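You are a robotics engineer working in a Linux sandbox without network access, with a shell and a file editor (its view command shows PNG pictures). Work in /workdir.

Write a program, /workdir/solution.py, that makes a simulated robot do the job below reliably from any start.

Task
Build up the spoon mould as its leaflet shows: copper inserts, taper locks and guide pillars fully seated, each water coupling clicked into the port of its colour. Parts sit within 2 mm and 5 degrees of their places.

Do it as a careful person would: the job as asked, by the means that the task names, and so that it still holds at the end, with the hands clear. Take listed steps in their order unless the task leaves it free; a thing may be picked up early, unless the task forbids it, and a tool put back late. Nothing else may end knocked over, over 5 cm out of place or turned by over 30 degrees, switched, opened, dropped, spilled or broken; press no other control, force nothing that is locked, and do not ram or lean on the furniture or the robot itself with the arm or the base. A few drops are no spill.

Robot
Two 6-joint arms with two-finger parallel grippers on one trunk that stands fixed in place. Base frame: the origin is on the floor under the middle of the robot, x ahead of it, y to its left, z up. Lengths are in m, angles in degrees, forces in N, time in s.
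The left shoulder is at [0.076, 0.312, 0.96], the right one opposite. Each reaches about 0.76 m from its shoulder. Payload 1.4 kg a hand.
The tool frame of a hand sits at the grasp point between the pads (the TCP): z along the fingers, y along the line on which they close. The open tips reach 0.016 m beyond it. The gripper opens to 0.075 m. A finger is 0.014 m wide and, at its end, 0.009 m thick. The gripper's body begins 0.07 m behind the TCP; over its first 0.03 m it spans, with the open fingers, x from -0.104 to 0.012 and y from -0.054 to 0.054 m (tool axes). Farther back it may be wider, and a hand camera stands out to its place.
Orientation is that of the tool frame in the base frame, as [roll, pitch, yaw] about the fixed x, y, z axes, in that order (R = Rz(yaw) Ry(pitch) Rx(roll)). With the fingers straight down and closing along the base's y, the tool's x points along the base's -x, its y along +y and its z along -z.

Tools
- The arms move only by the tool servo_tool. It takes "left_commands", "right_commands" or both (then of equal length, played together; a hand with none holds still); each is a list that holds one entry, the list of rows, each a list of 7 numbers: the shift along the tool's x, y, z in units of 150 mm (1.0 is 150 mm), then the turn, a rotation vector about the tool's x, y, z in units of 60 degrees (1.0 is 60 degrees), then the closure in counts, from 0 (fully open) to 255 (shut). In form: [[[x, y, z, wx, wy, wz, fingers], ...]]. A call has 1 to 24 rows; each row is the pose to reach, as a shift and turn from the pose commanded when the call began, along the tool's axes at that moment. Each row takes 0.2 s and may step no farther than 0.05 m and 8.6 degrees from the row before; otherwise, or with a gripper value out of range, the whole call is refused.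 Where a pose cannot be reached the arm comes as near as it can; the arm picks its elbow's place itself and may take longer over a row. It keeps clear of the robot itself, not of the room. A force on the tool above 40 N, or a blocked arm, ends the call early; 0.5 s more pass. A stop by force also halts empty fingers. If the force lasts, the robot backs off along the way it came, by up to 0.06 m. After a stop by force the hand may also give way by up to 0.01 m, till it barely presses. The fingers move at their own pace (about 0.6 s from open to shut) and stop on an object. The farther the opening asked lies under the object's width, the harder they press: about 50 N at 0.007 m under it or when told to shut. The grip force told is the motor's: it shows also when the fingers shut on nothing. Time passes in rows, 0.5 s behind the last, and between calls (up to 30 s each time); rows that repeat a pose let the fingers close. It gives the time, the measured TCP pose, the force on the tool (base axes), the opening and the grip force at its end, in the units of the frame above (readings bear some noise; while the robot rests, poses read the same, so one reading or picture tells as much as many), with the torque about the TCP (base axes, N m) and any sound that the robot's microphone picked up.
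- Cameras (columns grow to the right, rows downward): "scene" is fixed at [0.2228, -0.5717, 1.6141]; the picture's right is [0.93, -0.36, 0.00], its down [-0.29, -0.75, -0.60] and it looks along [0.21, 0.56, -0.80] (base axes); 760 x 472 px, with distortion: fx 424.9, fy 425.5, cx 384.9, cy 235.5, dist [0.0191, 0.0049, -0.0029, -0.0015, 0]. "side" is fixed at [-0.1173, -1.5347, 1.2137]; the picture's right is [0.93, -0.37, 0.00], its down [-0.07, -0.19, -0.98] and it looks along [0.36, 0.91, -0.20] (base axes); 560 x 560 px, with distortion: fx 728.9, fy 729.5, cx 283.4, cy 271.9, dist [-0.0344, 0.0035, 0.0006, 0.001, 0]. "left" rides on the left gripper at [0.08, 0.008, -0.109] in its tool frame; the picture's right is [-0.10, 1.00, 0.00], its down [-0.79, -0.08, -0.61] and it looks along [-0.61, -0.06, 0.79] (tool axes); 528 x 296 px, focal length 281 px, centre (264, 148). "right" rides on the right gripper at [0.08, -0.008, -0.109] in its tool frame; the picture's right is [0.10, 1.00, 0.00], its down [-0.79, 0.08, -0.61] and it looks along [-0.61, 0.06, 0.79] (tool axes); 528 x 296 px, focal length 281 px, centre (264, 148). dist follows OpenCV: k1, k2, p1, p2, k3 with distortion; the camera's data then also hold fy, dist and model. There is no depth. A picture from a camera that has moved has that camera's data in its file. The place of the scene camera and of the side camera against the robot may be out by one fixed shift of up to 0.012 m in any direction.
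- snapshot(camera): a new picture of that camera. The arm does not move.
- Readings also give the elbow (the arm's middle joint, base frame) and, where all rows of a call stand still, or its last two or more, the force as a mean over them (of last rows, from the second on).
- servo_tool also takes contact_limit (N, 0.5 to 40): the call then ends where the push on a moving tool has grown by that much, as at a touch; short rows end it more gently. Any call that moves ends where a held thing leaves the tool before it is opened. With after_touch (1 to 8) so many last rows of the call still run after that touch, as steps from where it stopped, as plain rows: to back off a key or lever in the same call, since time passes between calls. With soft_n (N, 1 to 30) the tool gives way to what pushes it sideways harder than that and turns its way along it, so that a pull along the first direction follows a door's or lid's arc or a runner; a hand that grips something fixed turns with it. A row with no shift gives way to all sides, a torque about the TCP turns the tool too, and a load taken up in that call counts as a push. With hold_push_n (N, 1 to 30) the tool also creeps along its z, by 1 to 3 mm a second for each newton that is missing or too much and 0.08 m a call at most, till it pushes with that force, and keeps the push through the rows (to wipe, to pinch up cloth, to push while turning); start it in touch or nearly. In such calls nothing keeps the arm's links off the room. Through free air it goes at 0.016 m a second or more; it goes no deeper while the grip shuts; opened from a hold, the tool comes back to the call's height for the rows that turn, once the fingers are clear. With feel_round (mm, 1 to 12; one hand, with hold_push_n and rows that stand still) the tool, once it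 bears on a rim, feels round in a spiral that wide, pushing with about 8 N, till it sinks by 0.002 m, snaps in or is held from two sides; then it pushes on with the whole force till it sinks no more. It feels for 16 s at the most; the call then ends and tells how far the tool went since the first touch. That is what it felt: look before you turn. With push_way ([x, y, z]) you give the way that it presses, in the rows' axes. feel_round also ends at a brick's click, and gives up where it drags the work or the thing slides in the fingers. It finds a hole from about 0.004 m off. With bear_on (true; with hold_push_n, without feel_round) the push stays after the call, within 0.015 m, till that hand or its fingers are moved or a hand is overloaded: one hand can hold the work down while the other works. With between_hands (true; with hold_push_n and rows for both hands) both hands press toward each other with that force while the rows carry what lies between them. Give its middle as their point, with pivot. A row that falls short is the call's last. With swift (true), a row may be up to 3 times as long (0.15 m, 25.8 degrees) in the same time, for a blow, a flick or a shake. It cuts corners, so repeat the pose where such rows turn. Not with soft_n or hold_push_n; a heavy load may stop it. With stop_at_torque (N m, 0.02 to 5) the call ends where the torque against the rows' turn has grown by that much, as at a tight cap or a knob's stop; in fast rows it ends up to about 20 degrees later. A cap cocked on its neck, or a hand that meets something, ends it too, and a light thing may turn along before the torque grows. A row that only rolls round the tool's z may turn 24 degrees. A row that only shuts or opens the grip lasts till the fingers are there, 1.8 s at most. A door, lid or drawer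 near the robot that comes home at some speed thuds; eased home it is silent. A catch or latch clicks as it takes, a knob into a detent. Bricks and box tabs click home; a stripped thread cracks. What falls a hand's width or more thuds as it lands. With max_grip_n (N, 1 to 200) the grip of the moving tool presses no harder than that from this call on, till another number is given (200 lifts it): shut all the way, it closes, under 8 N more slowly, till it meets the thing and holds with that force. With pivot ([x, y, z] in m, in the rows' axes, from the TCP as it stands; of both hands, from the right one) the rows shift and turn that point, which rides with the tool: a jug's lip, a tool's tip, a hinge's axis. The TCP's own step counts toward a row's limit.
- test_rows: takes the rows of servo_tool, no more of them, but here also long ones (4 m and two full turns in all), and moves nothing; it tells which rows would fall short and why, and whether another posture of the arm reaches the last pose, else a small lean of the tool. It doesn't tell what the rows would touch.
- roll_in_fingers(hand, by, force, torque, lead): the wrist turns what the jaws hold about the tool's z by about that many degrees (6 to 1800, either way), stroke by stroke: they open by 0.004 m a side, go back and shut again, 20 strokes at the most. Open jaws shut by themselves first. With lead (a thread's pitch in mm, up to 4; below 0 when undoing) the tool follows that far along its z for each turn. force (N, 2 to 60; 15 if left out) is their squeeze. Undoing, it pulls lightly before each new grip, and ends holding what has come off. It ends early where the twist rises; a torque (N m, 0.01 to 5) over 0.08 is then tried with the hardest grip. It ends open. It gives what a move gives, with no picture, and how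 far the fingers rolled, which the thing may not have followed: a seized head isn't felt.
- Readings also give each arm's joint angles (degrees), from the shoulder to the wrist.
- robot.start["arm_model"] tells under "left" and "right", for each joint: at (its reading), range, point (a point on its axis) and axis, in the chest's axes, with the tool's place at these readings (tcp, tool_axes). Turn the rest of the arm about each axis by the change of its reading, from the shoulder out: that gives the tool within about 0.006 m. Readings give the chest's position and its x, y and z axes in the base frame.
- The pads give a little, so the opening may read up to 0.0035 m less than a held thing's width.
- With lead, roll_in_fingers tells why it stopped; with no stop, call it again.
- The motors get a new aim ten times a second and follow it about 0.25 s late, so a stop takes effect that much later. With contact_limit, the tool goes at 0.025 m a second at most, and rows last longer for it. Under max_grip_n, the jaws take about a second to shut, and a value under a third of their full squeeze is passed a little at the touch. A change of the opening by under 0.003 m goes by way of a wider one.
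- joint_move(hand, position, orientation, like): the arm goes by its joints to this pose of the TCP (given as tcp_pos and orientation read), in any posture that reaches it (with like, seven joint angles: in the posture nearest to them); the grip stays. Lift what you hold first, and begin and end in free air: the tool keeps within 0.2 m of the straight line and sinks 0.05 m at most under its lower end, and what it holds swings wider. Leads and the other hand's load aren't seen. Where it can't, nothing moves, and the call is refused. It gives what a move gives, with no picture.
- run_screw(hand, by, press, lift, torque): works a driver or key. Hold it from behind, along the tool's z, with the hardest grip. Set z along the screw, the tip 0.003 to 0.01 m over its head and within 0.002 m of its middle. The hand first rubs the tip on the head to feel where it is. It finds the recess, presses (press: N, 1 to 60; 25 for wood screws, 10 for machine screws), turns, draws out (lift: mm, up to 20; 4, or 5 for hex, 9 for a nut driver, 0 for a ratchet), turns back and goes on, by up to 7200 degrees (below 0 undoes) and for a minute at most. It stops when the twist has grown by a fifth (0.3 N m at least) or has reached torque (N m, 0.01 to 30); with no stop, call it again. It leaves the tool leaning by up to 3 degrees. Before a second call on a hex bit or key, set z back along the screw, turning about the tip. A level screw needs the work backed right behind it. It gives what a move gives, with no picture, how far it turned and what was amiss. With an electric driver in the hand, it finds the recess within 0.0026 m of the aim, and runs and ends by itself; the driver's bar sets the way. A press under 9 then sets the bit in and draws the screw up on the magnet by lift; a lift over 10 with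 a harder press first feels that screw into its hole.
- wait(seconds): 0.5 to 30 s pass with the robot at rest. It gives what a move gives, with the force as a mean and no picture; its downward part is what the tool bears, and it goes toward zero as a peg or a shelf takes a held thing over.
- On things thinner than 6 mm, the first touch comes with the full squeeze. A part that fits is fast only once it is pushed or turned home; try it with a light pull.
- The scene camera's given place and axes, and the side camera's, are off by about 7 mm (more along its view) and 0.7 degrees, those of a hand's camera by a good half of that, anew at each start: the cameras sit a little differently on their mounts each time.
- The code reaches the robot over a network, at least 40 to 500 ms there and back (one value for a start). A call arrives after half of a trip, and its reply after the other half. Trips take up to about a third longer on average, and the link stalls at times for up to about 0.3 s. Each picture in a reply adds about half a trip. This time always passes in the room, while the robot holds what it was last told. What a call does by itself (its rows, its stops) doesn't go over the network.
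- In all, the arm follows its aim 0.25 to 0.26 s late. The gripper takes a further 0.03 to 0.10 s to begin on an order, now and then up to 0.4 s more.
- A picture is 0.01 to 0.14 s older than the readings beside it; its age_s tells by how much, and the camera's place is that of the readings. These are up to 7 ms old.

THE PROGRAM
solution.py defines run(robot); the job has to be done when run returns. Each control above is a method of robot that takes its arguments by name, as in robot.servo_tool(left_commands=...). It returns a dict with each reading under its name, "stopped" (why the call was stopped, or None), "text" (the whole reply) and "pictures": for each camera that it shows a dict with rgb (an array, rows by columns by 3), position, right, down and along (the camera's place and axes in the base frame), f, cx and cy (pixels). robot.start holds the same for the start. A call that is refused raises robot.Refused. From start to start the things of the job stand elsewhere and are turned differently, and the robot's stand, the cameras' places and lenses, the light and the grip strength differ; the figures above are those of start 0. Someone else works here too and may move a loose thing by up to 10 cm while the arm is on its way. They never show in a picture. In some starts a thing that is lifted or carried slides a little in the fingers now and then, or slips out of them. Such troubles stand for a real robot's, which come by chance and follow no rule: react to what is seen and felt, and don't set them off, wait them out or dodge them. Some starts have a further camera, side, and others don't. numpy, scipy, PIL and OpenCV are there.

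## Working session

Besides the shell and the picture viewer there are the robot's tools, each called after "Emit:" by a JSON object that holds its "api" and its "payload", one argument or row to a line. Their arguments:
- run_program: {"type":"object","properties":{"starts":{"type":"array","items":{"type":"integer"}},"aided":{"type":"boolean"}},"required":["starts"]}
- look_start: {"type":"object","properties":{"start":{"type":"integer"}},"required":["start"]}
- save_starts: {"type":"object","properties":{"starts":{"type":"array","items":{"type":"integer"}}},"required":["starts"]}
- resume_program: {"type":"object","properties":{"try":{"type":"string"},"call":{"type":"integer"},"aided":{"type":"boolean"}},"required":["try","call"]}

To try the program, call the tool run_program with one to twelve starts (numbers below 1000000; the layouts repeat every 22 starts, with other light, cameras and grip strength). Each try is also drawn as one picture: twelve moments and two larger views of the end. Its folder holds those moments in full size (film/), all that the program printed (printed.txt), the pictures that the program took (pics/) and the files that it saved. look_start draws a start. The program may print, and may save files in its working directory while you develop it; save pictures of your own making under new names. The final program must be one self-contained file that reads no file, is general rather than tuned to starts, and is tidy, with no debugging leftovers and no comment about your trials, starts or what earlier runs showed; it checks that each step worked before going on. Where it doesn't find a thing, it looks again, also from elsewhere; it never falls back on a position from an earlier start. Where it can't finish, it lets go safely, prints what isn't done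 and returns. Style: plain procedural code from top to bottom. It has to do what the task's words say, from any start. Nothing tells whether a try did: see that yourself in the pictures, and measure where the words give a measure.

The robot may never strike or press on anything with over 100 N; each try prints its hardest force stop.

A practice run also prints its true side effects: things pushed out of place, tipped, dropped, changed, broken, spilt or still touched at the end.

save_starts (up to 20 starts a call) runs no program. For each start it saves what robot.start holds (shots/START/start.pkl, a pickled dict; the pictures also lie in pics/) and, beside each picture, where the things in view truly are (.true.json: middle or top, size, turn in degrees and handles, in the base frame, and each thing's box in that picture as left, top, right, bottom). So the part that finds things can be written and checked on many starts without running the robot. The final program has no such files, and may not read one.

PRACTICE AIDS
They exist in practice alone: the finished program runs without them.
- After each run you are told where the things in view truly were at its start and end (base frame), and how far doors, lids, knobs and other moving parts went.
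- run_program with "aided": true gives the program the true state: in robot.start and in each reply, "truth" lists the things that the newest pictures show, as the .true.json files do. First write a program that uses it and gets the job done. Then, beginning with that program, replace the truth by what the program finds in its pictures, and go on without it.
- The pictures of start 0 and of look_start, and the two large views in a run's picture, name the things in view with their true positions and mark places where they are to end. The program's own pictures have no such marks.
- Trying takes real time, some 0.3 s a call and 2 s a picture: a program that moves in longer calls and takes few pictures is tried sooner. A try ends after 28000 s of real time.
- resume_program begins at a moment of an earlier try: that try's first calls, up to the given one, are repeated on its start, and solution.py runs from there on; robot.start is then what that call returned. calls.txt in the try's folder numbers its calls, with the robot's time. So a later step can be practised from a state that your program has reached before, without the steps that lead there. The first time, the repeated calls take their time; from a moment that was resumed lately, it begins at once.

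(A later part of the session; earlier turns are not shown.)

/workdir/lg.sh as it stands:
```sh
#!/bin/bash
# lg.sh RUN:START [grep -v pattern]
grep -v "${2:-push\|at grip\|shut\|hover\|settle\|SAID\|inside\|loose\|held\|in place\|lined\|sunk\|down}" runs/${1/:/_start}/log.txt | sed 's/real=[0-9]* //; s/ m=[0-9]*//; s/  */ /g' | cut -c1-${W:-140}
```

```bash
cd /workdir && cat src/1_core.py src/2_move.py
```

```text
"""Build up the spoon mould: inserts, taper locks, water couplings, guide pillars.

All planning is done in the mould's own frame: origin in the middle of the plate's top face,
x towards the leaflet, y towards the water ports, z up. Lengths are in metres unless a name
or comment says mm; joint angles are in degrees.
"""
import math
from itertools import chain, product
from types import SimpleNamespace as Record

import cv2
import numpy as np
from scipy.ndimage import map_coordinates
from scipy.optimize import least_squares
from scipy.spatial.transform import Rotation

MM = 0.001
PLATE_HEIGHT = 0.78
TABLE = -0.040
UP = np.array([0.0, 0.0, 1.0])

# What is known during one run: the robot, its arms, the parts and the places.
S = Record()


# ---------------------------------------------------------------- geometry

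def turn(vector):
    return cv2.Rodrigues(np.asarray(vector, float))[0]


def turn_vector(R):
    return Rotation.from_matrix(R[:3, :3]).as_rotvec()


def rot_x(degrees):
    return turn([math.radians(degrees), 0, 0])


def rot_y(degrees):
    return turn([0, math.radians(degrees), 0])


def rot_z(degrees):
    return turn([0, 0, math.radians(degrees)])


def frame(R=None, p=(0, 0, 0)):
    M = np.eye(4)
    if R is not None:
        M[:3, :3] = R
    M[:3, 3] = p
    return M


def inverse(M):
    return frame(M[:3, :3].T, -M[:3, :3].T @ M[:3, 3])


def apply(M, points):
    return (np.reshape(points, (-1, 3)) @ M[:3, :3].T + M[:3, 3]).reshape(np.shape(points))


def apply_each(poses, points):
    return points @ poses[:, :3, :3].transpose(0, 2, 1) + poses[:, None, :3, 3]


def shifted(M, by):
    moved = M.copy()
    moved[..., :3, 3] += by
    return moved


def twist(x):
    return frame(turn(x[:3]), x[3:6])


def untwist(M):
    return np.r_[turn_vector(M), M[:3, 3]]


def length(v):
    return np.linalg.norm(v, axis=-1)


def bearing(v):
    return math.degrees(math.atan2(v[1], v[0]))


def lean(M):
    """Angle between a thing's own z axis and the vertical."""
    return math.degrees(math.acos(np.clip(M[2, 2], -1, 1)))


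def hand_axes(heading, tilt):
    """Fingers closing level, leaning from straight down towards the heading by tilt."""
    return rot_z(heading) @ rot_y(-tilt) @ np.diag([-1.0, 1.0, -1.0])


# ---------------------------------------------------------------- arm model

UPPER_ARM, FOREARM, FOREARM_BEND = 0.264, math.hypot(0.245, 0.06), math.atan2(0.06, 0.245)
WRIST_TO_TCP = np.array([0.044, 0.0, 0.1663])
JOINT_LOW = np.array([-140, -80, 22, -83, 10, -113])
JOINT_HIGH = np.array([165, 110, 165, 83, 170, 113])
CAMERA_MOUNT = frame(Rotation.from_matrix([[-0.0977, -0.7871, -0.6091], [0.9952, -0.0773, -0.0598],
                                           [0.0, -0.6120, 0.7909]]).as_matrix(), [0.0803, 0.0077, -0.1089])


def links(side, q):
    """Elbow, wrist and tool pose in the base frame for six joint angles."""
    R = rot_z(-side * q[0])
    shoulder = np.array([0.06, 0.3 * side, 0.96]) + R @ [0.02, 0, 0]
    R = R @ rot_y(q[1])
    elbow = shoulder + R @ [0, 0, UPPER_ARM]
    R = R @ rot_y(q[2] - 90)
    wrist = elbow + R @ [0.245, 0, 0.06]
    R = R @ rot_y(q[3])
    flange = wrist + R @ [0.074, 0, 0]
    R = R @ rot_z(side * (q[4] - 90)) @ rot_x(-side * q[5]) @ rot_y(90)
    return elbow, wrist, frame(R, flange + R @ WRIST_TO_TCP)


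def forward(side, q):
    return links(side, q)[2]


def backward(side, M):
    """Joint angles for one or many tool poses in the base frame; NaN where a pose is out of reach."""
    x, y, z = np.moveaxis(M[..., :3, 3] - M[..., :3, :3] @ WRIST_TO_TCP - [0.06, 0.3 * side, 0.96], -1, 0)
    swing = np.arctan2(y, x)
    c, s, up = np.cos(swing)[..., None], np.sin(swing)[..., None], M[..., 2, :3]
    ahead, aside = c * M[..., 0, :3] + s * M[..., 1, :3], c * M[..., 1, :3] - s * M[..., 0, :3]
    pitch, yaw = np.arctan2(-up[..., 2], ahead[..., 2]), np.arcsin(np.clip(aside[..., 2], -1, 1))
    out, rise = np.hypot(x, y) - 0.02 - 0.074 * np.cos(pitch), z + 0.074 * np.sin(pitch)
    cosine = (out ** 2 + rise ** 2 - UPPER_ARM ** 2 - FOREARM ** 2) / (2 * UPPER_ARM * FOREARM)
    bend = np.arccos(np.where(np.abs(cosine) <= 1, cosine, np.nan))
    q2 = np.arctan2(out, rise) - np.arctan2(FOREARM * np.sin(bend), UPPER_ARM + FOREARM * cosine)
    q3 = bend + FOREARM_BEND
    along = np.cos(pitch) * ahead[..., 0] - np.sin(pitch) * up[..., 0]
    across = np.sin(pitch) * ahead[..., 0] + np.cos(pitch) * up[..., 0]
    roll = np.arctan2(np.cos(yaw) * aside[..., 0] - np.sin(yaw) * along, -across)
    return np.degrees(np.stack([-side * swing, q2, q3, pitch - q2 - q3 + math.pi / 2, math.pi / 2 + side * yaw, -side * roll], -1))


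def droop(q):
    """How far the joints give under the arm's own weight without the readings showing it."""
    upper, fore, hand = np.moveaxis(np.sin(np.radians(np.cumsum(q[..., 1:4], -1))), -1, 0)
    none = np.zeros_like(upper)
    return np.stack([none, 0.56 * upper - 0.55 * fore + 0.12 * hand, 0.88 * fore + 0.1 * hand, 0.31 * hand, none, none], -1)


def shortfall(arm, q, undo=False):
    """Change of the joints by which an arm falls short of its readings as its elbow straightens, or the reverse.

    The readings are off by a shift that goes with the wrist's offsets, and a straight elbow cannot make that up.
    """
    swing, bend = np.radians(q[..., 0]), np.radians(q[..., 2]) - FOREARM_BEND
    shift = (0.0039 * arm.offset[3] + 0.0033) * np.cos(swing) + 0.0015 * arm.offset[4] * np.sin(swing)
    shift, slack = shift * np.sin(np.radians(q[..., 1]) + bend / 2) / (UPPER_ARM + FOREARM), 1 - np.cos(bend / 2)
    if undo:
        slack = (slack + np.sqrt(np.where(slack > np.abs(shift), slack ** 2 - shift ** 2, np.nan))) / 2
    else:
        slack = slack + np.minimum(shift ** 2 / (4 * slack + 1e-9), np.abs(shift))
    return np.degrees(2 * np.arccos(1 - slack) - bend)[..., None] * [0, -0.49, 1, -0.51, 0, 0]


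def unfixed_pose(arm, q):
    q = q + arm.offset + droop(q + arm.offset)
    return arm.base @ forward(arm.side, q + shortfall(arm, q)) @ arm.wrist


def tool_pose(arm, q=None):
    """Where the tool truly is, in the mould's frame, at the given or the last read joint angles."""
    return arm.fix @ unfixed_pose(arm, arm.q if q is None else q)


def true_joints(arm, M):
    """Joint readings that put the tool truly at one or many poses, and how far they are from their limits."""
    q = backward(arm.side, inverse(arm.fix @ arm.base) @ M @ inverse(arm.wrist))
    q = q + shortfall(arm, q, True)
    q = q - droop(q) - arm.offset
    return q, np.nan_to_num(np.minimum(q - JOINT_LOW, JOINT_HIGH - q), nan=-1.0)


def joints_for(arm, M):
    """Joint readings that put the tool truly at M, or None."""
    q, spare = true_joints(arm, M)
    return q if spare.min() > 0 else None


def point_rates(arm, q, point):
    """How a point of the tool moves per degree of each joint (3 by 6)."""
    here = apply(tool_pose(arm, q), point)
    return np.array([apply(tool_pose(arm, q + 0.01 * step), point) - here for step in np.eye(6)]).T / 0.01


def shoulder_of(arm):
    return apply(arm.base, [0.06, 0.3 * arm.side, 0.96])


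def other_arm(arm):
    return S.arms[arm is S.arms[0]]


def new_arm(name, side):
    mirror = np.diag([1.0, side, 1.0, 1.0])
    mount = mirror @ CAMERA_MOUNT @ np.diag([side, 1.0, 1.0, 1.0])
    return Record(name=name, side=side, mount=mount, base=None, offset=np.zeros(6), wrist=np.eye(4), fix=np.eye(4),
                  calibration=np.zeros(18), sights=[], reading=np.zeros(6), slack=np.zeros(6), q=None, aim=None,
                  closure=0, width=0.075, table=None, held=None,
                  drag={1: np.array([0.35, 1.6, 1.1, 1.0, 1.1, 1.0]), -1: np.array([0.35, 1.9, 1.1, 1.0, 1.1, 1.0])})


# ---------------------------------------------------------------- moving an arm

# The joints are springs with dry friction: an aim has to lie beyond the wanted angle by the
# joint's drag, and by the give under whatever load the hand bears.
STIFFNESS = np.array([80.0, 80.0, 80.0, 10.0, 10.0, 10.0])
PLAY = np.array([0.13, 0.11, 0.10, 0.08, 0.12, 0.0])
# How far the hand yields to each newton without the readings showing it.
SAG = 0.0005
# How far each joint draws back before it comes in again from one side.
BACK_OFF = np.array([0.6, 1.2, 0.8, 1.0, 1.0, 1.0])
# With the elbow straighter than this the arm is hard to steer, and friction reads as a large force.
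EASY_ELBOW = 42


def read(reply):
    for arm in S.arms:
        R = Rotation.from_euler('xyz', reply[arm.name + '_orientation'], degrees=True).as_matrix()
        q = backward(arm.side, frame(R, reply[arm.name + '_tcp_pos']))
        q = q if q[2] > 35 else np.delete(reply[arm.name + '_joint angles'], 2)
        arm.slack = np.clip(arm.slack + q - arm.reading, -PLAY, PLAY)
        arm.reading, arm.q, arm.width = q, q - arm.slack, reply[arm.name + '_gripper_width']
    return reply


def check_move(arm, reply, aim):
    """Take in the reply to a move. Raises if it was cut short, which leaves the arm's aim unknown."""
    read(reply)
    S.heard += ' '.join(line for line in reply['text'].splitlines() if line.startswith('heard'))
    S.log.append(('drive', arm.name, aim, arm.reading, reply[arm.name + '_ft_force'], reply['time_s'], reply['stopped'])); said(reply) #DEV
    arm.aim = None if reply['stopped'] or 'out of reach' in reply['text'] else aim
    if arm.aim is None:
        raise RuntimeError(f'the {arm.name} arm was stopped: ' + (reply['stopped'] or 'out of reach'))
    if arm.held is not None and not holding(arm):
        raise RuntimeError(f'the part has left the {arm.name} hand')


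def joint_move(arm, q):
    """Go to joint angles by the robot's own joint move, which also puts the aim at a known place."""
    M = forward(arm.side, q)
    angles = Rotation.from_matrix(M[:3, :3]).as_euler('xyz', degrees=True)
    reply = S.robot.joint_move(hand=arm.name, position=M[:3, 3].tolist(), orientation=angles.tolist(),
                               like=np.insert(q, 2, 0).tolist())
    check_move(arm, reply, q)


def drive(arm, aims):
    """Play a list of joint aims, a row each or more where the step is long."""
    steps, last = [], arm.aim
    for aim in aims:
        for count in range(1, 200):
            part = [last + (aim - last) * i / count for i in range(count + 1)]
            poses = [forward(arm.side, q) for q in part]
            moves = np.array([untwist(inverse(a) @ b) for a, b in zip(poses, poses[1:])])
            if length(moves[:, 3:]).max() < 0.048 and length(moves[:, :3]).max() < math.radians(8.3):
                break
        steps += part[1:]
        last = aim
    for first in range(0, len(steps), 24):
        batch = steps[first:first + 24]
        back = inverse(forward(arm.side, arm.aim))
        moves = [untwist(back @ forward(arm.side, q)) for q in batch]
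        rows = [(m[3:] / 0.15).tolist() + (m[:3] / math.radians(60)).tolist() + [arm.closure] for m in moves]
        check_move(arm, S.robot.servo_tool(**{arm.name + '_commands': [rows]}), batch[-1])


def holding(arm):
    return arm.held is not None and arm.width > 0.55 * arm.held.width


def give(arm, q, push=0.0, point=(0, 0, 0)):
    """Extra joint aim that carries the held part and pushes a point of the tool down by push newtons."""
    torque = -push * point_rates(arm, q, point)[2] if push else np.zeros(6)
    if arm.held is not None:
        torque = torque + arm.held.shape.weight * point_rates(arm, q, arm.held.in_hand[:3, 3])[2]
    return np.degrees(np.degrees(torque) / STIFFNESS)


def most_push(arm, q, point):
    """The hardest push down that keeps the aim so near to the tool that the robot does not take it for blocked."""
    return 10 * 0.12 / length(point_rates(arm, q, (0, 0, 0)) @ (give(arm, q, 10, point) - give(arm, q)))


def drag(arm, way):
    return (arm.drag[1] * (1 + way) - arm.drag[-1] * (1 - way)) / 2


def follow(arm, path, learning=0.3):
    """Move through joint angles, leading each joint by its drag, and learn the drag from where it ends."""
    aims, last, way, run = [], arm.q, np.zeros(6), np.zeros(6)
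    for q in path:
        step = q - last
        moves = np.abs(step) > 0.12
        run = np.where(moves & (np.sign(step) != way), 0, run) + np.abs(step) * moves
        way = np.where(moves, np.sign(step), way)
        last = np.where(moves, q, last)
        aims.append(last + drag(arm, way) + give(arm, q))
    drive(arm, aims + aims[-1:])
    arm.slack = np.where(run > 0.5, way * PLAY, arm.slack)
    arm.q = arm.reading - arm.slack
    short = (last - arm.q) * way
    S.log.append(('follow', arm.name, last, aims[-1], arm.q, way, run, arm.held and arm.held.shape.weight)) #DEV
    for sign in (1, -1):
        learn = (way == sign) & (run > 1.0) & (np.abs(short) < 1.5)
        arm.drag[sign] = np.clip(arm.drag[sign] + learning * short * learn, 0.1, 3.0)


def rest(arm):
    """Take the lead off the joints, which else creep on whenever the fingers shake them."""
    follow(arm, [arm.q])


def joint_line(start, end, step=7.0):
    count = max(1, math.ceil(np.abs(end - start).max() / step))
    return [start + (end - start) * i / count for i in range(1, count + 1)]


def reach_near(arm, M):
    """Joint angles for a pose, with the hand leaning a little otherwise if that is what it takes; or None."""
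    for extra in (0, 1, 2, 4, 7, 10, 14, 19, 25, -5, -10, -20):
        q = joints_for(arm, M @ frame(rot_y(-extra)))
        if q is not None:
            return q
    return None


def reach(arm, M):
    q = reach_near(arm, M)
    if q is None:
        raise RuntimeError(f'a pose is out of the {arm.name} arm\'s reach')
    return q


def straight(arm, start, end, step=0.012):
    """Joint angles along a straight way between two tool poses."""
    move = untwist(inverse(start) @ end)
    count = max(1, math.ceil(max(length(move[3:]) / step, length(move[:3]) / 0.08)))
    return [reach(arm, start @ twist(move * i / count)) for i in range(1, count + 1)]


def closure_for(width):
    return int(np.clip(round(255 * (1 - width / 0.075)), 0, 255))


def set_grip(arm, width):
    arm.closure = closure_for(width)
    drive(arm, [arm.aim])


def creep_down(arm, point, height):
    """Let the shoulder lower a point of the tool to a height that it has stopped just short of."""
    for _ in range(3):
        high = apply(tool_pose(arm), point)[2] - height
        if 0.0012 < high < 0.015:
            drive(arm, [arm.aim - [0, min(high, 0.006) / point_rates(arm, arm.q, point)[2, 1], 0, 0, 0, 0]] * 2)


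def settle(arm, point, target):
    """Aim a point of the tool with the two light wrist joints, so that the shoulder alone lowers it onto the target.

    Returns the joint angles at the target. Each try backs off and comes in from the same side.
    """
    bias, tries = np.zeros(6), np.zeros(6)
    side = np.r_[0, 0, 0, np.sign(point_rates(arm, arm.q, point)[2, 3:5]), 0]
    for tolerance in np.r_[np.linspace(0.6, 1.3, 10) * MM, math.inf]:
        q = arm.q.copy()
        for _ in range(2):
            rates = point_rates(arm, q, point)
            q[[1, 3, 4]] += np.linalg.solve(rates[:, [1, 3, 4]], target - apply(tool_pose(arm, q), point))
        miss = rates * np.where(side != 0, q - arm.q, 0)
        S.log.append(('settle', arm.name, length(miss.sum(1)) / MM)); S.settles.append(round(float(length(miss.sum(1)) / MM), 1)) #DEV
        if length(miss.sum(1)) < tolerance:
            return q
        moves = length(miss.T) > tolerance / 2
        above = np.where(moves, q, arm.q)
        follow(arm, [above + moves * (bias + share * side) for share in (1.0, 1.3, 0.6, 0)], learning=0)
        tries += moves
        bias += moves * (above - arm.q) / (tries + 0.3)
```

```bash
cd /workdir && W=220 ./lg.sh 047:260 zzz | tail -n +151 | grep -v "^ lined\|^ stock" | tail -n +171 | grep -v "^ sunk\|^ down\|^ hover\|^ held" | head -80; W=220 ./lg.sh 047:260 zzz | grep -n -A8 "^MOVE pillar \[115.6 -43" | head -40
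```

```text
 shut 0.019
 behind [ 0.9 -0.1 -2.3] [ 0.6 56.5 74.6 -5.2 48.3 -31.6]
 shoved [-0.5 69.6 4.6] [ 0. 73. 0.] [-13.9, -4.4, -0.3]
MOVE thick [-194.9 -309.2] -> [-190. -350.] left 5.0 (1, 'held', [0, 0], 0.0, 4.0) [t=1894 cpu=833 v=127]
 loose 0.91 0.94 44 0.9 [-0.7 -0.6 -1.8] [False]
 examine pillar merit 0.85 views 4 colour 0.89 at [118.6 259.9 -29.8] lean 94 [0.7, 0.58]
 claim pillar merit 0.85 at [118.6 259.9 -29.8] lean 94 [0.7, 0.58]
MOVE pillar [111.3 222.7] -> [-226.6 235.2] left 22.5 (1, (0, 130.0, 45, 0), [-12, 0], 17.0, 5.4) [t=1959 cpu=888 v=133]
 loose 0.36 0.89 92 0.88 [5.1 1.4 1.1] [False]
 at grip [21.9 1.4 36.4]
Trying again: the fingers did not get to the part
MOVE pillar [111.9 222.6] -> [-144.8 68.4] left 32.0 (1, (0, 130.0, 70, 0), [-24, 0], 25.3, 5.6) [t=2007 cpu=922 v=134]
 loose 0.23 0.95 76 0.77 [12.6 -1.4 -0.3] [False]
MOVE pillar [124.5 221.2] -> [ 92. 277.5] left -12.4 ('shove', array([-189.9, -353. ]), 60, 0, 0, 12.7, 0.0) [t=2040 cpu=955 v=135]
 loose 0.92 0.92 37 0.97 [1.9 1.5 2.4] [False]
 at grip [ 1.3 1.1 -0.5]
 shut 0.0191
 behind [ 0.6 0.3 -0.6] [ 3. 55.7 79.1 -20.1 92.5 1.3]
 shoved [-35.8 63. -3.2] [-36.5 63.2 0. ] [10.7, 0.3, -6.4]
MOVE thick [-189.9 -353. ] -> [-190. -350.] left 4.0 (1, 'held', [0, 0], 0.0, 4.0) [t=2111 cpu=968 v=137]
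 loose 0.94 0.89 46 0.95 [-0.7 -0.9 -1.1] [False]
 examine pillar merit 0.75 views 3 colour 0.87 at [ 97.5 269.2 -29.5] lean 94 [0.75, 0.63]
 claim pillar merit 0.75 at [ 97.5 269.2 -29.5] lean 94 [0.75, 0.63]
MOVE thick [-192.7 -350.8] -> [ -66. -102.] right 0.0 (0, (0, 20.0, 45, 0), [0, 0], 0.0, 0.0) [t=2178 cpu=1003 v=143]
 loose 0.84 0.86 107 0.56 [-0.7 -0.5 0.2] [True]
 at grip [-0.4 0.3 -1.5]
 shut 0.0188
 settle [3.9, 1.0, 2.4, 0.3] down [-0.3 0. -1.3] lean 0.7 depth 26
 push 2 [-0.1 1.8 -5.9] [-3.2, -1.7, 0.3]
 push 3 [-0.1 0.8 -0.3] [1.6, -0.3, 5.7]
 inside [ 0. 0.1 -26. ] True
 in place 0.94 162 rise -0.1 lean 0.0 [0.2 0.1] [True, True]
 in place 0.9 377 rise -0.1 lean 0.3 [-0.1 0.1] [True, True, True, True]
 in place 0.92 335 rise -0.2 lean 0.8 [-0. -0.3] [True, True, True, True]
 in place 0.91 349 rise 0.0 lean 0.4 [0.1 0.1] [True, True, True, True]
 in place 0.94 263 rise -0.1 lean 0.4 [0.4 0. ] [True, True, True, True]
 in place 0.96 188 rise 0.2 lean 0.1 [ 0. -0.1] [True, True, True, True]
 in place 0.94 193 rise 0.3 lean 0.1 [ 0.2 -0.1] [True, True, True, True]
 in place 0.96 280 rise -0.6 lean 0.2 [-0.2 -0. ] [True, True, True, True]
 in place 0.95 242 rise 0.9 lean 0.1 [-0.1 0.1] [True, True, True, True]
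 in place 0.84 305 rise 0.2 lean 0.1 [0. 0.1] [True, True, True, True]
 in place 0.9 207 rise 0.1 lean 0.1 [0.1 0.1] [True, True, True, True]
 in place 0.85 159 rise -0.0 lean 0.0 [0. 0.] [True, True, True, True]
MOVE pillar [107. 232.5] -> [-66. 102.] left 6.1 (0, (0, -50.0, 45, 0), [0, 0], 4.9, 1.2) [t=2262 cpu=1020 v=152]
 loose 0.91 0.91 91 0.91 [ 0.1 -0.1 0.1] [True]
 at grip [ 8. 1.2 13.1]
 at grip [14.9 2.6 10.3]
Trying again: the fingers did not get to the part
MOVE pillar [107.1 232.4] -> [-66. 102.] left 9.2 (0, (0, -50.0, 54, 0), [0, 0], 7.4, 0.8) [t=2312 cpu=1023 v=153]
 loose 0.08 0.17 91 0.02 [-0.4 0. -0.6] [True]
 examine pillar merit 0.82 views 3 colour 0.87 at [133.3 278.5 -27.8] lean 95 [0.75, 0.63]
 claim pillar merit 0.82 at [133.3 278.5 -27.8] lean 95 [0.75, 0.63]
MOVE pillar [149. 244.1] -> [-190. 35.] left 11.7 (1, (0, -50.0, 54, 0), [12, 0], 6.7, 4.0) [t=2350 cpu=1069 v=158]
 loose 0.93 0.93 92 0.94 [ 0.6 1.3 -2.1] [True]
 at grip [-2.8 -0.4 3.6]
 at grip [3.5 0.6 8.1]
 at grip [-0.6 -1. 4.6]
 at grip [ 2.2 -1.3 6.6]
Trying again: the fingers did not get to the part
MOVE pillar [149.6 245.4] -> [-66. 102.] left 17.8 (0, (0, -50.0, 70, 0), [0, 0], 15.1, 0.8) [t=2447 cpu=1077 v=159]
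 loose 0.86 0.86 85 0.97 [ 0.2 -0.2 -0.5] [True]
Trying again: a pose is out of the left arm's reach
MOVE pillar [149.8 245.1] -> [-199.8 -281.6] left 16.7 (1, (0, -50.0, 45, 0), [12, 0], 8.5, 5.2) [t=2459 cpu=1110 v=160]
 loose 0.93 0.93 96 0.94 [-0. -0.2 0.4] [True]
 at grip [-2.6 -1. 3.2]
 at grip [ 4.8 -0.1 10.8]
 at grip [-0.8 -0.9 3. ]
 at grip [ 1.9 -1.5 6.8]
Trying again: the fingers did not get to the part
MOVE pillar [149.8 245. ] -> [-199.8 -176.6] left 20.2 (1, (0, -50.0, 9, 0), [12, 0], 11.0, 5.1) [t=2551 cpu=1141 v=161]
 loose 0.8 0.79 50 0.97 [-0.2 -0.1 0.4] [True]
 at grip [ 9.7 1.9 21.6]
 at grip [ 6.4 -0.3 17.6]
 at grip [ 3.5 -0.6 8.3]
 at grip [-3.3 -2.1 3. ]
Trying again: the fingers did not get to the part
MOVE pillar [149.7 244.9] -> [-199.8 -281.6] left 21.7 (1, (0, -50.0, 45, 0), [12, 0], 11.6, 5.2) [t=2645 cpu=1174 v=162]
 loose 0.84 0.84 91 0.93 [ 0.4 -1.1 -0.6] [True]
 at grip [-3.1 -0.5 4.4]
 at grip [ 5.5 0.7 13.1]
174:MOVE pillar [115.6 -43.1] -> [ 66. 102.] left 3.7 (0, (0, 50.0, 64, 0), [0, 0], 3.0, 0.8) [t=704 cpu=269 v=64]
175- loose 0.89 0.89 48 1.0 [ 0. -0.5 -0.3] [True]
176- lined [-3. -0.7 -8.3] [ 0.2 0.9 -0.6 0.8 0. 0.1] [-1. 1. 1. -1. -1. -1.]
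177- lined [-1.4 -1.6 -7.7] [ 0.2 1.3 -1.3 0.7 0.1 0.2] [-1. 1. 1. -1. -1. -1.]
178- lined [-1.4 3.7 -9.1] [-0.2 0.3 0.8 -0.2 -0.1 -0. ] [-1. 1. 1. -1. -1. -1.]
179- lined [2.7 1.8 0.9] [-0.2 0.1 -0.2 -0.4 0.1 -0. ] [-1. 1. 1. -1. -1. -1.]
180- lined [ 0.9 -5.6 20.3] [ 0.4 -1.5 -0.7 0.6 0.1 0.2] [-1. 1. 1. -1. -1. -1.]
181- sunk [ 1.5 -5.6 24.1] [ 0.3 -2.9 1.5 -0.7 -0. 0.1]
182- at grip [ 0.7 -5.3 24.4]
--
255:MOVE pillar [115.6 -43.6] -> [-66. 102.] left 6.6 (0, (0, 50.0, 54, 0), [0, 0], 4.8, 0.8) [t=948 cpu=302 v=78]
256- loose 1.0 1.0 41 1.0 [ 1.7 2.2 -0.3] [False]
257- lined [ -7.9 1.8 -26.6] [ 0.2 1. 2.5 -0.7 -0. 0.2] [-1. 1. 1. -1. -1. -1.]
258- lined [-0.7 -0.3 -5.1] [ 0.1 0.2 0.6 -0.6 0.4 0.4] [-1. 1. 1. -1. -1. -1.]
259- lined [4.5 1.6 7.5] [-0.3 -0.4 -0.1 -0.6 0.2 -0. ] [-1. 1. 1. -1. -1. -1.]
260- lined [-2.6 1.9 1.8] [ 0. -0.8 0.9 0.6 0.3 0.1] [-1. 1. 1. -1. -1. -1.]
261- lined [ 1.2 -0.8 0.3] [ 0. -0.4 1.1 -1.3 0.2 0.3] [-1. 1. 1. -1. -1. -1.]
262- sunk [ 7.4 -3.6 21.3] [-0. -1.3 -0.5 -0.9 0.1 0.2]
263- at grip [ 9.3 -4.6 26.3]
--
265:MOVE pillar [115.6 -43.6] -> [115.6 21.4] left -4.9 ('shove', array([ -85.7, -265.1]), 50, -15, 5, 7.2, 1.0) [t=980 cpu=314 v=79]
266- loose 0.91 0.9 75 0.83 [3.3 0.5 0.2] [False]
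267- lined [ 0. -1.7 6.7] [ 0.1 -0.5 -0.1 0.1 0.1 0. ] [-1. 1. 1. -1. -1. -1.]
268- lined [0.3 1.4 0.3] [-0.1 -0.4 0.8 -0.5 0.3 0.3] [-1. 1. 1. -1. -1. -1.]
269- sunk [-0.6 3. -2.8] [-0.1 -0.4 1.3 -0.6 0.1 0.2]
270- at grip [-0.6 3. -2.8]
271- lined [ 1.6 -0.3 8.1] [-0.1 -0.8 0. 0. 0.1 0.2] [-1. 1. 1. -1. -1. -1.]
272- lined [-0.4 1.3 -1.9] [-0. -0.1 0.4 -0.1 0.1 0.1] [-1. 1. 1. -1. -1. -1.]
273- lined [ 0.6 -0.5 -3.1] [-0. 0.6 -0.6 0.1 -0.1 0. ] [-1. 1. 1. -1. -1. -1.]
```

```bash
cd /workdir && ls runs/047_start260 runs/047_start260/film && cat ld.py && cat src/9_zdev.py && cat t100.py
```

```text
runs/047_start260:
S.pkl
S0.pkl
S1.pkl
calls.txt
film
film.png
log.txt
pics
printed.txt
solution.py

runs/047_start260/film:
00_0s.png
01_104s.png
02_280s.png
03_537s.png
04_816s.png
05_1210s.png
06_1419s.png
07_1723s.png
08_1992s.png
09_2491s.png
10_2926s.png
11_3396s.png
from core import *
import core
import pickle,glob,json,sys,time
np.set_printoptions(precision=2,suppress=True,linewidth=190)
def load(d):
    if isinstance(d,int): d=sorted(glob.glob(f'runs/0*_start{d}/S.pkl'))[0][:-6]
    elif '/' not in d: d=sorted(glob.glob('runs/'+d.replace(':','_start')+('' if ':' in d else '*')))[0]
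    core.restore(d+'/S.pkl');return S
def pic(v,sc=1,marks=(),dim=True,crop=None):
    im=v.rgb.copy()
    if dim: im[v.free==0]=im[v.free==0]*[.6,.4,.6]
    if crop is not None:
        c,w,h=crop;o=np.round(np.array(c)-np.array([w,h])/2/sc)
        im=cv2.warpAffine(im,np.array([[sc,0,-o[0]*sc+sc/2-.5],[0,sc,-o[1]*sc+sc/2-.5]]),(w,h),flags=cv2.INTER_CUBIC)
    else: im=cv2.resize(im,None,fx=sc,fy=sc,interpolation=cv2.INTER_CUBIC);o=0
    for U,col in marks:
        for u in U:
            if np.abs(u).max()<3000: cv2.circle(im,tuple(np.round(((u-o+.5)*sc-.5)*16).astype(int).tolist()),12,col,-1,cv2.LINE_AA,4)
    return np.ascontiguousarray((im[::-1,::-1] if getattr(v,'arm',None) else im)[:,:,::-1])
def sheet(ims,cols,out='v/a.png'):
    h=max(i.shape[0] for i in ims);w=max(i.shape[1] for i in ims);ims=[cv2.copyMakeBorder(i,0,h-i.shape[0],0,w-i.shape[1],0) for i in ims]
    while len(ims)%cols: ims.append(ims[0]*0)
    cv2.imwrite(out,np.vstack([np.hstack(ims[k:k+cols]) for k in range(0,len(ims),cols)]))
def text(im,t): cv2.putText(im,str(t),(3,14),0,.5,(0,255,255),1);return im
HAVE=[0,1,2,3,5,7,10,11,14,15,18]
def old(n):
    s=pickle.load(open(sorted(glob.glob(f'runs/0*_start{n}/S.pkl'))[0],'rb'))
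    S.base=s['first_base'];S.places=new_places();S.log=[];S.arms=s['arms'];S.views=s['views'][1:];S.parts=[]
    for v in S.views: v.image=cv2.GaussianBlur(np.sqrt(v.rgb.astype(np.float32)*255),(0,0),.6);v.ridges=edge_field(v.image,.8,1.3)
    return true_parts(n)
def rd(d): return sorted(glob.glob('runs/'+d.replace(':','_start')))[0]
def resurvey(d,quiet=False):
    core.restore(rd(d)+'/S0.pkl',False)
    S.views=S.views[:15];S.log=[];S.places=new_places();S.caution=.03
    S.parts=[Record(kind=p.kind,shape=SHAPES[p.kind],pose=None,in_hand=None,width=0.,fallen=False,seated=False,takes=0,last_spot=None,searches=0,doubts=0,confirmed=False) for p in S.places]
    S.leaflet=frame(rot_y(LEAFLET_LEAN),(0.125,-0.04,TABLE))
    for a in S.arms:
        q=a.q;a.__dict__.update(vars(new_arm(a.name,a.side)));calibrate(a);a.q=rest_joints(a);own=[];m=False
        for v in [v for v in S.views if v.arm is a]:
            revive(v);v.free[3:-3,3:-3]=1;own.append(v);m=m or measure_mount(a,own);learn_from(v,(8,) if len(a.sights)<2 else (0,8))
        for v in own:
            if not v.placed: learn_from(v,(0,3))
        a.table=table_colour(own)
        for v in own: label(v)
    S.leaflet=find_leaflet(S.views);S.field=distance_field(fixtures())
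    if not quiet: print(d,' '.join(f'{l[1][0]}{l[2]}:{l[3]:.2f}' for l in S.log if l[0]=='sight'),S.log[-1][1:])
    return S.views
SURV={0:'018:110',1:'017:1',2:'017:2',3:'018:113',4:'019:114',5:'018:115',6:'019:116',7:'018:117',8:'018:118',9:'017:9',10:'018:120',11:'019:121',12:'019:122',13:'018:123',14:'018:124',15:'020:15',16:'020:16',17:'020:17',18:'020:18',19:'020:19',20:'020:20',21:'020:21'}
FALL={(7,'blue'):(104,60,-.025),(7,'pillar'):(178,94,-.030),(11,'blue'):(21,90,-.0305),(13,'blue'):(17,90,-.0305)}
def world(n):
    core.restore(f'v/surv{n}.pkl',False);S.views=[];S.log=[];S.places=new_places();S.failures=[]
    B=S.base
    if n==11: S.base=inverse(frame(None,[.525,0,.78]))
    T=true_parts(n);S.base=B;S.parts=[]
    for place in S.places:
        p=next(p for p in T if p.kind==place.kind);T=[o for o in T if o is not p];S.parts.append(p);p.failed=[];p.width=0
        if p.tilt:
            c=apply(p.pose,[0,0,.011 if p.kind=='blue' else .01]);b=FALL[n,p.kind]
            R=rot_z(b[0])@rot_y(b[1]);p.pose=frame(R,np.r_[c[:2],b[2]]-R[:,2]*p.shape.height/2)
    for a in S.arms: a.q=rest_joints(a);a.held=None;a.fix=np.eye(4)
    S.field=distance_field(fixtures())
def at_view(run,i):
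    S=load(run);S.field=distance_field(fixtures());st=pickle.loads(S.views[i].state)
    for p,(P,seated,ih) in zip(S.parts,st): p.pose,p.seated,p.in_hand=P,seated,None
    for pl in S.places:
        if pl.part is not None and not pl.part.seated: pl.part=None
    for p in S.parts:
        if p.seated: min(S.places,key=lambda pl:length(pl.mouth[:2]*MM-p.pose[:2,3])).part=p
    for a in S.arms: a.fix=np.eye(4);a.q=rest_joints(a);a.held=None
    S.failures=[]
    return S


import pickle,glob,json,sys,time,os,traceback
np.set_printoptions(precision=1,suppress=True,linewidth=190,legacy='1.25')
T0=time.time()
import resource
def note(*a): print(*a) if a[0].startswith(' ') else print(*a,f'[t={S.clock:.0f} real={time.time()-T0:.0f} cpu={time.process_time():.0f} m={resource.getrusage(0).ru_maxrss//1024} v={len(S.views)}]')
def mark(views,part,pose):
    for v in views: v.marks=edge_pixels(v,part.shape.outline,pose)[1]
def keep(view):
    S.views.append(view)
    if len(S.views)>50:
        for v in S.views[:-44]: v.image=v.ridges=v.labels=v.depths=v.bare=v.plain=None
    if time.process_time()>1500 or S.clock>4000: raise TimeoutError('dev limit')
def surveyed():
    dump('S0.pkl')
    if os.path.exists('/workdir/survey_only'): raise TimeoutError('survey only')
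def dump(name='S.pkl'):
    vs=[Record(**{k:(cv2.imencode('.jpg',x,[1,97,cv2.IMWRITE_JPEG_SAMPLING_FACTOR,cv2.IMWRITE_JPEG_SAMPLING_FACTOR_444])[1] if k=='rgb' and name=='S.pkl' else cv2.imencode('.png',x)[1] if k=='free' else x) for k,x in vars(v).items() if k not in('image','ridges','labels','depths','bare','plain')}) for v in S.views]
    for p in S.parts: p.shape=None
    pickle.dump({**{k:x for k,x in vars(S).items() if k not in('robot','field')},'views':vs},open(name,'wb'))
    for p in S.parts: p.shape=SHAPES[p.kind]
def revive(v):
    v.image=cv2.GaussianBlur(np.sqrt(v.rgb.astype(np.float32)*255),(0,0),.6);v.ridges=edge_field(v.image,.8,1.3);v.tolerance=edge_tolerance(v.image)
    if getattr(getattr(v,'arm',None),'table',None) is not None: label(v)
def restore(f,live=True):
    for k,x in pickle.load(open(f,'rb')).items(): setattr(S,k,x)
    for p in S.parts: p.shape=SHAPES[p.kind];p.searches=getattr(p,'searches',0)
    for v in S.views:
        if v.rgb.ndim<3: v.rgb=cv2.imdecode(v.rgb,1)
        if v.free.ndim<2 or v.free.shape[1]==1: v.free=cv2.imdecode(v.free,0)
    for v in S.views if live else []: revive(v)
KIND={'cavity insert':'insert','guide pillar':'pillar','thick guide pillar':'thick','taper lock':'lock','blue water coupling':'blue','red water coupling':'red'}
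def true_mould():
    M=inverse(S.base)
    if abs(bearing(M[:3,0]))>20: return frame(rot_z(-45),[.443,-.159,.78])
    return frame(None,[round((M[0,3]-.025)/.05)*.05+.025,round(M[1,3]/.05)*.05,.78])
def true_parts(n):
    th={};B=inverse(true_mould())
    for f in glob.glob(f'/workdir/shots/{n%22}/pics/*.true.json'):
        for t in json.load(open(f))['things']:
            if t['name'] in KIND: th[tuple(t['centre'])]=t
    return [Record(kind=KIND[t['name']],shape=SHAPES[KIND[t['name']]],seated=False,in_hand=None,takes=0,last_spot=None,fallen=bool(t['tilt']),tilt=t['tilt'],pose=B@frame(rot_z(t['yaw']),np.array(t['centre'])-[0,0,t['size'][2]/2])) for k,t in sorted(th.items())]
def said(reply):
    S.clock=reply['time_s']
    extra=[l for l in reply['text'].split('\n') if l and not l.startswith(('time_s','left_','right_','chest')) and 'joints allow' not in l and 'stops so far' not in l[:20] or 'stopped in' in l]
    if extra: print('   SAID',reply['time_s'],' | '.join(extra)[:300])
_run=run;_fill=fill
def fill(place):
    if place is S.places[0]: dump('S1.pkl')
    _fill(place)
def run(robot):
    import contextlib
    with open('log.txt','w',buffering=1) as f,contextlib.redirect_stdout(f):
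        try:
            if os.path.exists('/workdir/exp.py'): S.robot=robot;exec(open('/workdir/exp.py').read(),globals())
            else: _run(robot)
        except TimeoutError as e: print(e)
        except Exception: traceback.print_exc(file=f)
        finally: note('END');dump()
    L=open('log.txt').read().split('\n');print('\n'.join([' / '.join(l.split(': ')[-1][:22] for l in L if l.startswith('Trying'))[:300]]+[l[:200] for l in L[-3:]]))
from ld import *
S=load('044:252');print(len(S.views))
ims=[]
for i in [65,66,67,68,79,80,81,82,83,84,135,136]:
    v=S.views[i];ims.append(text(pic(v,1,[(getattr(v,'marks',[]),(0,255,0))],False),f'{i} {v.arm.name} {bool(getattr(v,"placed",0))}'))
sheet(ims,3)
```

```bash
cd /workdir && cat src/6_room.py && cat src/5_parts.py
```

```text
# ---------------------------------------------------------------- keeping clear

# The robot's beam and the feet of its arms, with a berth (base frame, mm).
TRUNK = [((-100, -460, 600), (195, 460, 850)), ((-30, 220, 850), (150, 380, 1040)), ((-30, -380, 850), (150, -220, 1040))]
# The leaflet's face in a frame of its own, whose z runs up the sheet from the middle of its lower edge.
LEAFLET, LEAFLET_LEAN = ((0, -210, 0), (60, 210, 297)), 27


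def filled(low, high, spacing):
    """Points all over the faces of a box."""
    axes = [np.linspace(a, b, max(2, math.ceil((b - a) / spacing) + 1)) for a, b in zip(low, high)]
    points = np.stack(np.meshgrid(*axes), -1).reshape(-1, 3)
    return points[((points == low) | (points == high)).any(1)]


def finger_points():
    """Points on the wedge of one finger (mm)."""
    points = []
    for z in (16, 11, 6, 0, -6, -13, -21, -30, -42, -55, -70):
        far, thick = max(-7 - 1.1 * (16 - z), -100), np.interp(z, [-47, -11, 16], [23, 9.5, 8])
        points += [(x, y, z) for x in np.linspace(7, far, min(3 + (16 - z) // 9, 8)) for y in (0, thick)]
    points += [(7, np.interp(z, [-47, -11], [23, 9.5]) * share, z) for z in (-17, -26, -36, -48) for share in (0.2, 0.7)]
    return np.array(points)


FINGER_POINTS = finger_points()
# The gripper's body, its neck, the camera's stalk and the camera.
BODY_POINTS = np.vstack([filled((-104, -55, -100), (12, 55, -67), 18), filled((-76, -32, -205), (-12, 32, -119), 22),
                         filled((14, -10, -126), (80, 10, -114), 20),
                         filled((-20, -11, -17), (20, 11, -1), 14) @ rot_y(-38).T[[1, 0, 2]] + [80, 0, -109]])
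# The wrist's motor, which does not roll with the hand, measured from the axis of that roll.
ROLL_AXIS, MOTOR_POINTS = np.array([-44, 0, 0]), filled((-95, -32, -205), (-60, 32, -138), 28)


def fingers_at(width):
    finger = FINGER_POINTS * MM + [0, width / 2, 0]
    return np.vstack([finger, finger * [1, -1, 1]])


def hand_points(width):
    motors = [(MOTOR_POINTS @ rot_z(roll) + ROLL_AXIS) * MM for roll in (-90, 0, 90)]
    return np.vstack([fingers_at(width), BODY_POINTS * MM] + motors)


def block(pose, low, high, round_=False):
    """An obstacle: a box in a frame of its own (mm), or the upright cylinder inside that box."""
    middle = apply(pose, np.add(low, high) / 2 * MM)
    return Record(inward=inverse(frame(pose[:3, :3], middle)), middle=middle, half=np.subtract(high, low) / 2 * MM, round=round_)


def arm_blocks(arm):
    """An arm as obstacles, with the berth that the robot itself insists on."""
    M, (elbow, wrist, _) = tool_pose(arm), links(arm.side, arm.q)
    along = rot_z(bearing(wrist - elbow)) @ rot_y(-math.degrees(math.asin((wrist - elbow)[2] / FOREARM)))
    return [block(M, (-130, -100, -260), (40, 100, -45)), block(M, (-70, -70, -45), (30, 70, 40)),
            block(M, (40, -45, -150), (125, 45, -75)), block(arm.base @ frame(along, elbow), (-60, -65, -75), (310, 65, 65))]


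def part_blocks(part):
    return [block(part.pose, *box, part.kind != 'insert') for box in part.shape.boxes]


def fixtures():
    things = [block(np.eye(4), *box) for box in [PLATE, RUNNER, MANIFOLD, BED] + RACKS + NEIGHBOURS]
    return things + [block(S.base, *box) for box in TRUNK] + ([] if S.leaflet is None else [block(S.leaflet, *LEAFLET)])


def bodies(*without):
    return [body for part in S.parts if part.pose is not None and all(part is not one for one in without)
            for body in part_blocks(part)]


def scenery(without=None):
    return fixtures() + bodies(without)


def obstacles(arm, without=None):
    """All that an arm has to keep clear of."""
    return scenery(without) + arm_blocks(other_arm(arm))


def hidden(things, points, eye):
    """Which points lie behind any of these things, seen from the eye."""
    middle, behind = points.mean(0), np.zeros(len(points), bool)
    size, way = length(points - middle).max(), eye - middle
    for thing in things:
        nearest = middle + way * np.clip((thing.middle - middle) @ way / (way @ way), 0, 1)
        if length(thing.middle - nearest) < length(thing.half) + size:
            behind |= hidden_by([(MM - thing.half, thing.half - MM)], apply(thing.inward, points), apply(thing.inward, eye))
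    return behind


def distances(thing, points):
    out = np.abs(apply(thing.inward, points)) - thing.half
    if thing.round:
        out = np.stack([length(out[..., :2] + thing.half[:2]) - thing.half[0], out[..., 2]], -1)
    return length(np.maximum(out, 0)) + np.minimum(out.max(-1), 0)


def clearance(points, things, enough=0.03, floor=TABLE):
    """Smallest distance from the points to the table or a thing, up to what is enough."""
    least = min(enough, points[:, 2].min() - floor)
    low, high = points.min(0), points.max(0)
    for thing in things:
        if length(np.clip(thing.middle, low, high) - thing.middle) < length(thing.half) + least:
            least = min(least, distances(thing, points).min())
    return least


def carried_points(arm):
    points = hand_points(arm.width)
    return points if arm.held is None else np.vstack([points, apply(arm.held.in_hand, arm.held.shape.points)])


def upright_path(arm, q, rise):
    """Joint angles on the way up from these, drawing in where the elbow would else get too straight; or None."""
    M, path = tool_pose(arm, q), []
    inward = rot_z(bearing(shoulder_of(arm) - M[:3, 3]))[:, 0]
    for height in np.linspace(0, rise, 1 + math.ceil(rise / 0.025))[1:]:
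        choices = (reach_near(arm, shifted(M, UP * height + inward * draw)) for draw in np.arange(0, 0.07, 0.003))
        path.append(next((one for one in choices if one is not None and one[2] > min(EASY_ELBOW, q[2] + 100 * height)), None))
    return None if any(one is None for one in path) else path


def route(arm, goal):
    """Up, across and down to the goal's joint angles, no higher than the things on the way demand."""
    here, there, points, things = tool_pose(arm), tool_pose(arm, goal), carried_points(arm), obstacles(arm, arm.held)
    ends = [clearance(apply(M, points), things) for M in (here, there)]
    best, best_room = joint_line(arm.q, goal), -1.0
    floor = TABLE + 0.062 * (length((there - here)[:2, 3]) > 0.06)
    for height in np.arange(min(here[2, 3], there[2, 3]), 0.26, 0.02):
        up, down = (upright_path(arm, q, max(0.0, height - M[2, 3])) for q, M in ((arm.q, here), (goal, there)))
        if up is None or down is None:
            continue
        start, end = ([arm.q] + up)[-1], ([goal] + down)[-1]
        room = min(clearance(apply(tool_pose(arm, q), points), things, floor=floor) for q in [start] + joint_line(start, end, 2.5))
        if room > best_room:
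            best, best_room = up + joint_line(start, end) + ([goal] + down)[-2::-1], room
        if room > 0.022 or (room > 0.8 * min(ends) > 0.004 and np.abs(end - start).max() < 6):
            break
    return best


def travel(arm, M):
    """Take a hand to a pose, with the other arm out of the way unless it holds a part.

    Rows count from the robot's own aim, which may creep; the closing joint move pins it down again.
    """
    if other_arm(arm).held is None:
        park(other_arm(arm))
    arm.fix = frame(p=-UP * SAG * (arm.held.shape.weight if arm.held else 0))
    follow(arm, route(arm, reach(arm, M)))
    joint_move(arm, arm.aim)


def rest_joints(arm):
    return backward(arm.side, frame(hand_axes(0, 0), [0.25, 0.42 * arm.side, 1.0]))


def parked(arm):
    return np.abs(arm.q - rest_joints(arm)).max() < 6


def park(arm):
    if not parked(arm):
        follow(arm, route(arm, rest_joints(arm)))


def viewpoint(arm, target, distance, steepness, swing=0.0, heading=None, across=(0, 0, 0)):
    """A pose of the hand from which its camera sees the target clear of the fingers, or None.

    It looks down by about `steepness`, along `heading` or else turned by `swing` from straight out,
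    and squarely to the direction `across`.
    """
    heading = bearing(target - shoulder_of(arm)) + swing if heading is None else heading
    grid = np.meshgrid(heading + span(90, 15), np.arange(-40, 66, 5), span(90, 30), span(0.45, 0.45), (0.85, 1, 1.15, 1.3, 1.5, 1.8))
    headings, tilts, rolls, asides, scales = (x.ravel() for x in grid)
    hands = np.tile(np.eye(4), (len(tilts), 1, 1))
    hands[:, :3, :3] = Rotation.from_euler('ZYZ', np.c_[headings, 180 - tilts, rolls], degrees=True).as_matrix()
    rays = np.einsum('nij,nj->ni', (hands @ arm.mount)[:, :3, :3], np.c_[asides, -0.22 + 0 * asides, 1 + 0 * asides])
    rays /= length(rays)[:, None]
    eyes = target - rays * distance * scales[:, None]
    hands[:, :3, 3] = eyes - (hands @ arm.mount)[:, :3, 3]
    slopes, turns = np.degrees(np.arcsin(-rays[:, 2])), np.degrees(np.arctan2(*(rays @ rot_z(heading))[:, 1::-1].T))
    cost = np.abs(turns) * math.cos(math.radians(steepness)) / 14 + np.abs(slopes - steepness) / 10 + np.abs(scales - 1) / 0.2
    cost += np.abs(rolls) / 45 + np.abs(asides) / 0.35 + 25 * np.abs(rays @ across)
    cost += 5 * hidden_by([PLATE, MANIFOLD] + RACKS, eyes / MM, target / MM)
    q, spare = true_joints(arm, hands)
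    possible = np.flatnonzero((spare.min(1) > 5) & (q[:, 2] > EASY_ELBOW) & (slopes > 10))
    points, things = carried_points(arm), obstacles(arm, arm.held)
    for M in hands[possible[np.argsort(cost[possible])[:400]]]:
        if clearance(apply(M, points), things, 0.05) > S.caution:
            return M
    return None


# ---------------------------------------------------------------- the parts

def turned_outline(profile, sign):
    """Outline of a turned part with this profile of (height, radius), mm. The outside is to the right of the way."""
    heights, radii = np.array(profile, float).T
    slopes = np.arctan2(np.diff(radii), np.diff(heights) + 1e-9)
    bulges = np.diff(np.r_[math.pi / 2, slopes, -math.pi / 2]) < -0.3
    rims = np.vstack([ring((0, 0, z), r, max(14, round(3 * r))) for z, r in zip(heights[bulges], radii[bulges])])
    depths = np.linspace(-1, 1, 49)[:, None] ** 3 * 40 + np.linspace(-1, 1, 49)[:, None] * 20

    def outline(eye):
        edges, out = [rims], [rims[:, :3] * [1, 1, 0]]
        for (z0, r0), (z1, r1) in zip(profile, profile[1:]):
            cosine = (r0 + (r1 - r0) / max(z1 - z0, 1e-6) * (eye[2] - z0)) / max(length(eye[:2]), 1e-6)
            if z1 - z0 > 2.9 and abs(cosine) < 1:
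                for way in (1, -1):
                    spoke = rot_z(bearing(eye) + way * math.degrees(math.acos(cosine)))[:, 0]
                    edges.append(line(spoke * r0 + UP * z0, spoke * r1 + UP * z1, max(3, round((z1 - z0) / 2.5)), 0))
                    out.append(np.tile(spoke, (len(edges[-1]), 1)))
        edges, out = np.vstack(edges), np.vstack(out)
        sight = (edges[:, :3] - eye) / length(edges[:, :3] - eye)[:, None]
        rays = edges[:, None, :3] + sight[:, None] * depths
        inside = length(rays[..., :2]) < np.interp(rays[..., 2], heights + 1e-6 * np.arange(len(heights)), radii, 0, 0) - 0.3
        edges[:, 3:6] *= np.sign((np.cross(sight, edges[:, 3:6]) * out).sum(1) + 1e-9)[:, None]
        edges[:, 6] = sign
        return edges[~inside.any(1)]

    return outline


def turned_shape(profile, bodies, weight, sign=0):
    """bodies are the plain cylinders that stand for it when keeping clear: bottom, top and radius."""
    points = np.vstack([ring((0, 0, z), r, 10)[:, :3] for a, b, r in bodies for z in np.linspace(a, b, 2 + int(b - a) // 10)])
    flanks = [line((0, way * r0, z0), (0, way * r1, z1), round((z1 - z0) / 6 + 0.3))
              for (z0, r0), (z1, r1) in zip(profile, profile[1:]) for way in (1, -1) if z1 - z0 > 2.9]
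    ends = [line((0, -r / 2, z), (0, r / 2, z), 2) for z, r in (profile[0], profile[-1])]
    return Record(outline=turned_outline(profile, sign), points=points * MM, weight=weight, height=profile[-1][0] * MM,
                  sketch=np.vstack(flanks + ends), bodies=bodies, boxes=[((-r, -r, a), (r, r, b)) for a, b, r in bodies])


def pillar_shape(r, weight):
    profile = [(0, r - 1.5), (1.5, r), (26, r), (26, r + 3), (30, r + 3), (30, r), (68, r), (74.5, r - 1.3), (76, r - 2.8)]
    return turned_shape(profile, [(0, 26, r), (26, 30, r + 3), (30, 76, r)], weight)


def coupling_shape():
    profile = [(0, 3.6), (1.5, 4.8), (14, 4.8), (14, 8.8), (15, 9.4), (31, 9.4), (32, 8.7), (32, 4.7), (37, 4.7), (38, 3.9),
               (41, 3.9), (42, 4.4), (45.2, 4.4), (46, 3.8)]
    return turned_shape(profile, [(0, 14, 5), (14, 32, 10), (32, 46, 4.5)], 0.4)


# An insert seen from above, with its bowl towards +x (mm).
INSERT = np.array([(-31, -19), (31, -19), (31, 8.5), (20.5, 19), (-31, 19)], float)
INSERT_HEIGHT = 24
BOWL = np.array([(-27, 4.2), (-11.5, 6.8), (-5, 11), (5, 12.7), (15, 11), (22, 6.5), (25, 0)])
BOWL_EDGES = loop(np.vstack([BOWL, BOWL[-2::-1] * [1, -1]]), INSERT_HEIGHT, 4)


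def insert_outline(eye):
    ways = np.roll(INSERT, -1, 0) - INSERT
    facing = ((eye[:2] - INSERT) * ways[:, ::-1] * [1, -1]).sum(1) > 0
    edges = [BOWL_EDGES] if eye[2] > INSERT_HEIGHT + 0.3 * length(eye) else []
    for i, (a, b) in enumerate(zip(INSERT, np.roll(INSERT, -1, 0))):
        for z, seen in ((INSERT_HEIGHT, eye[2] > INSERT_HEIGHT), (0.8, eye[2] < 0)):
            if seen or facing[i]:
                edges.append(line([*a, z], [*b, z], round(math.dist(a, b) / 3.5)))
        if facing[i] != facing[i - 1]:
            edges.append(line([*a, 0], [*a, INSERT_HEIGHT], 8))
    return np.vstack(edges)


def insert_shape():
    box = ((-31, -19, 0), (31, 19, INSERT_HEIGHT))
    points = np.vstack([loop(INSERT, z, 9)[:, :3] for z in (0, 12, 24)] + [np.c_[INSERT, np.full(5, z)] for z in (0, 24)])
    sketch = np.vstack([loop(INSERT, z, 14) for z in (0, INSERT_HEIGHT)] + [line([*a, 0], [*a, INSERT_HEIGHT], 2) for a in INSERT])
    return Record(outline=insert_outline, sketch=sketch, points=points * MM, weight=4.0, height=INSERT_HEIGHT * MM, boxes=[box])


SHAPES = {'insert': insert_shape(), 'red': coupling_shape(), 'blue': coupling_shape(),
          'lock': turned_shape([(0, 8.5), (1.3, 9.8), (12, 9.8), (12, 12.9), (22.5, 12.9), (22.5, 10), (33.5, 7.7), (34.5, 7)],
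                               [(0, 12, 10), (12, 22, 13.5), (22, 35, 10.5)], 1.0, 1),
          'pillar': pillar_shape(8, 1.2), 'thick': pillar_shape(10, 1.8)}
```

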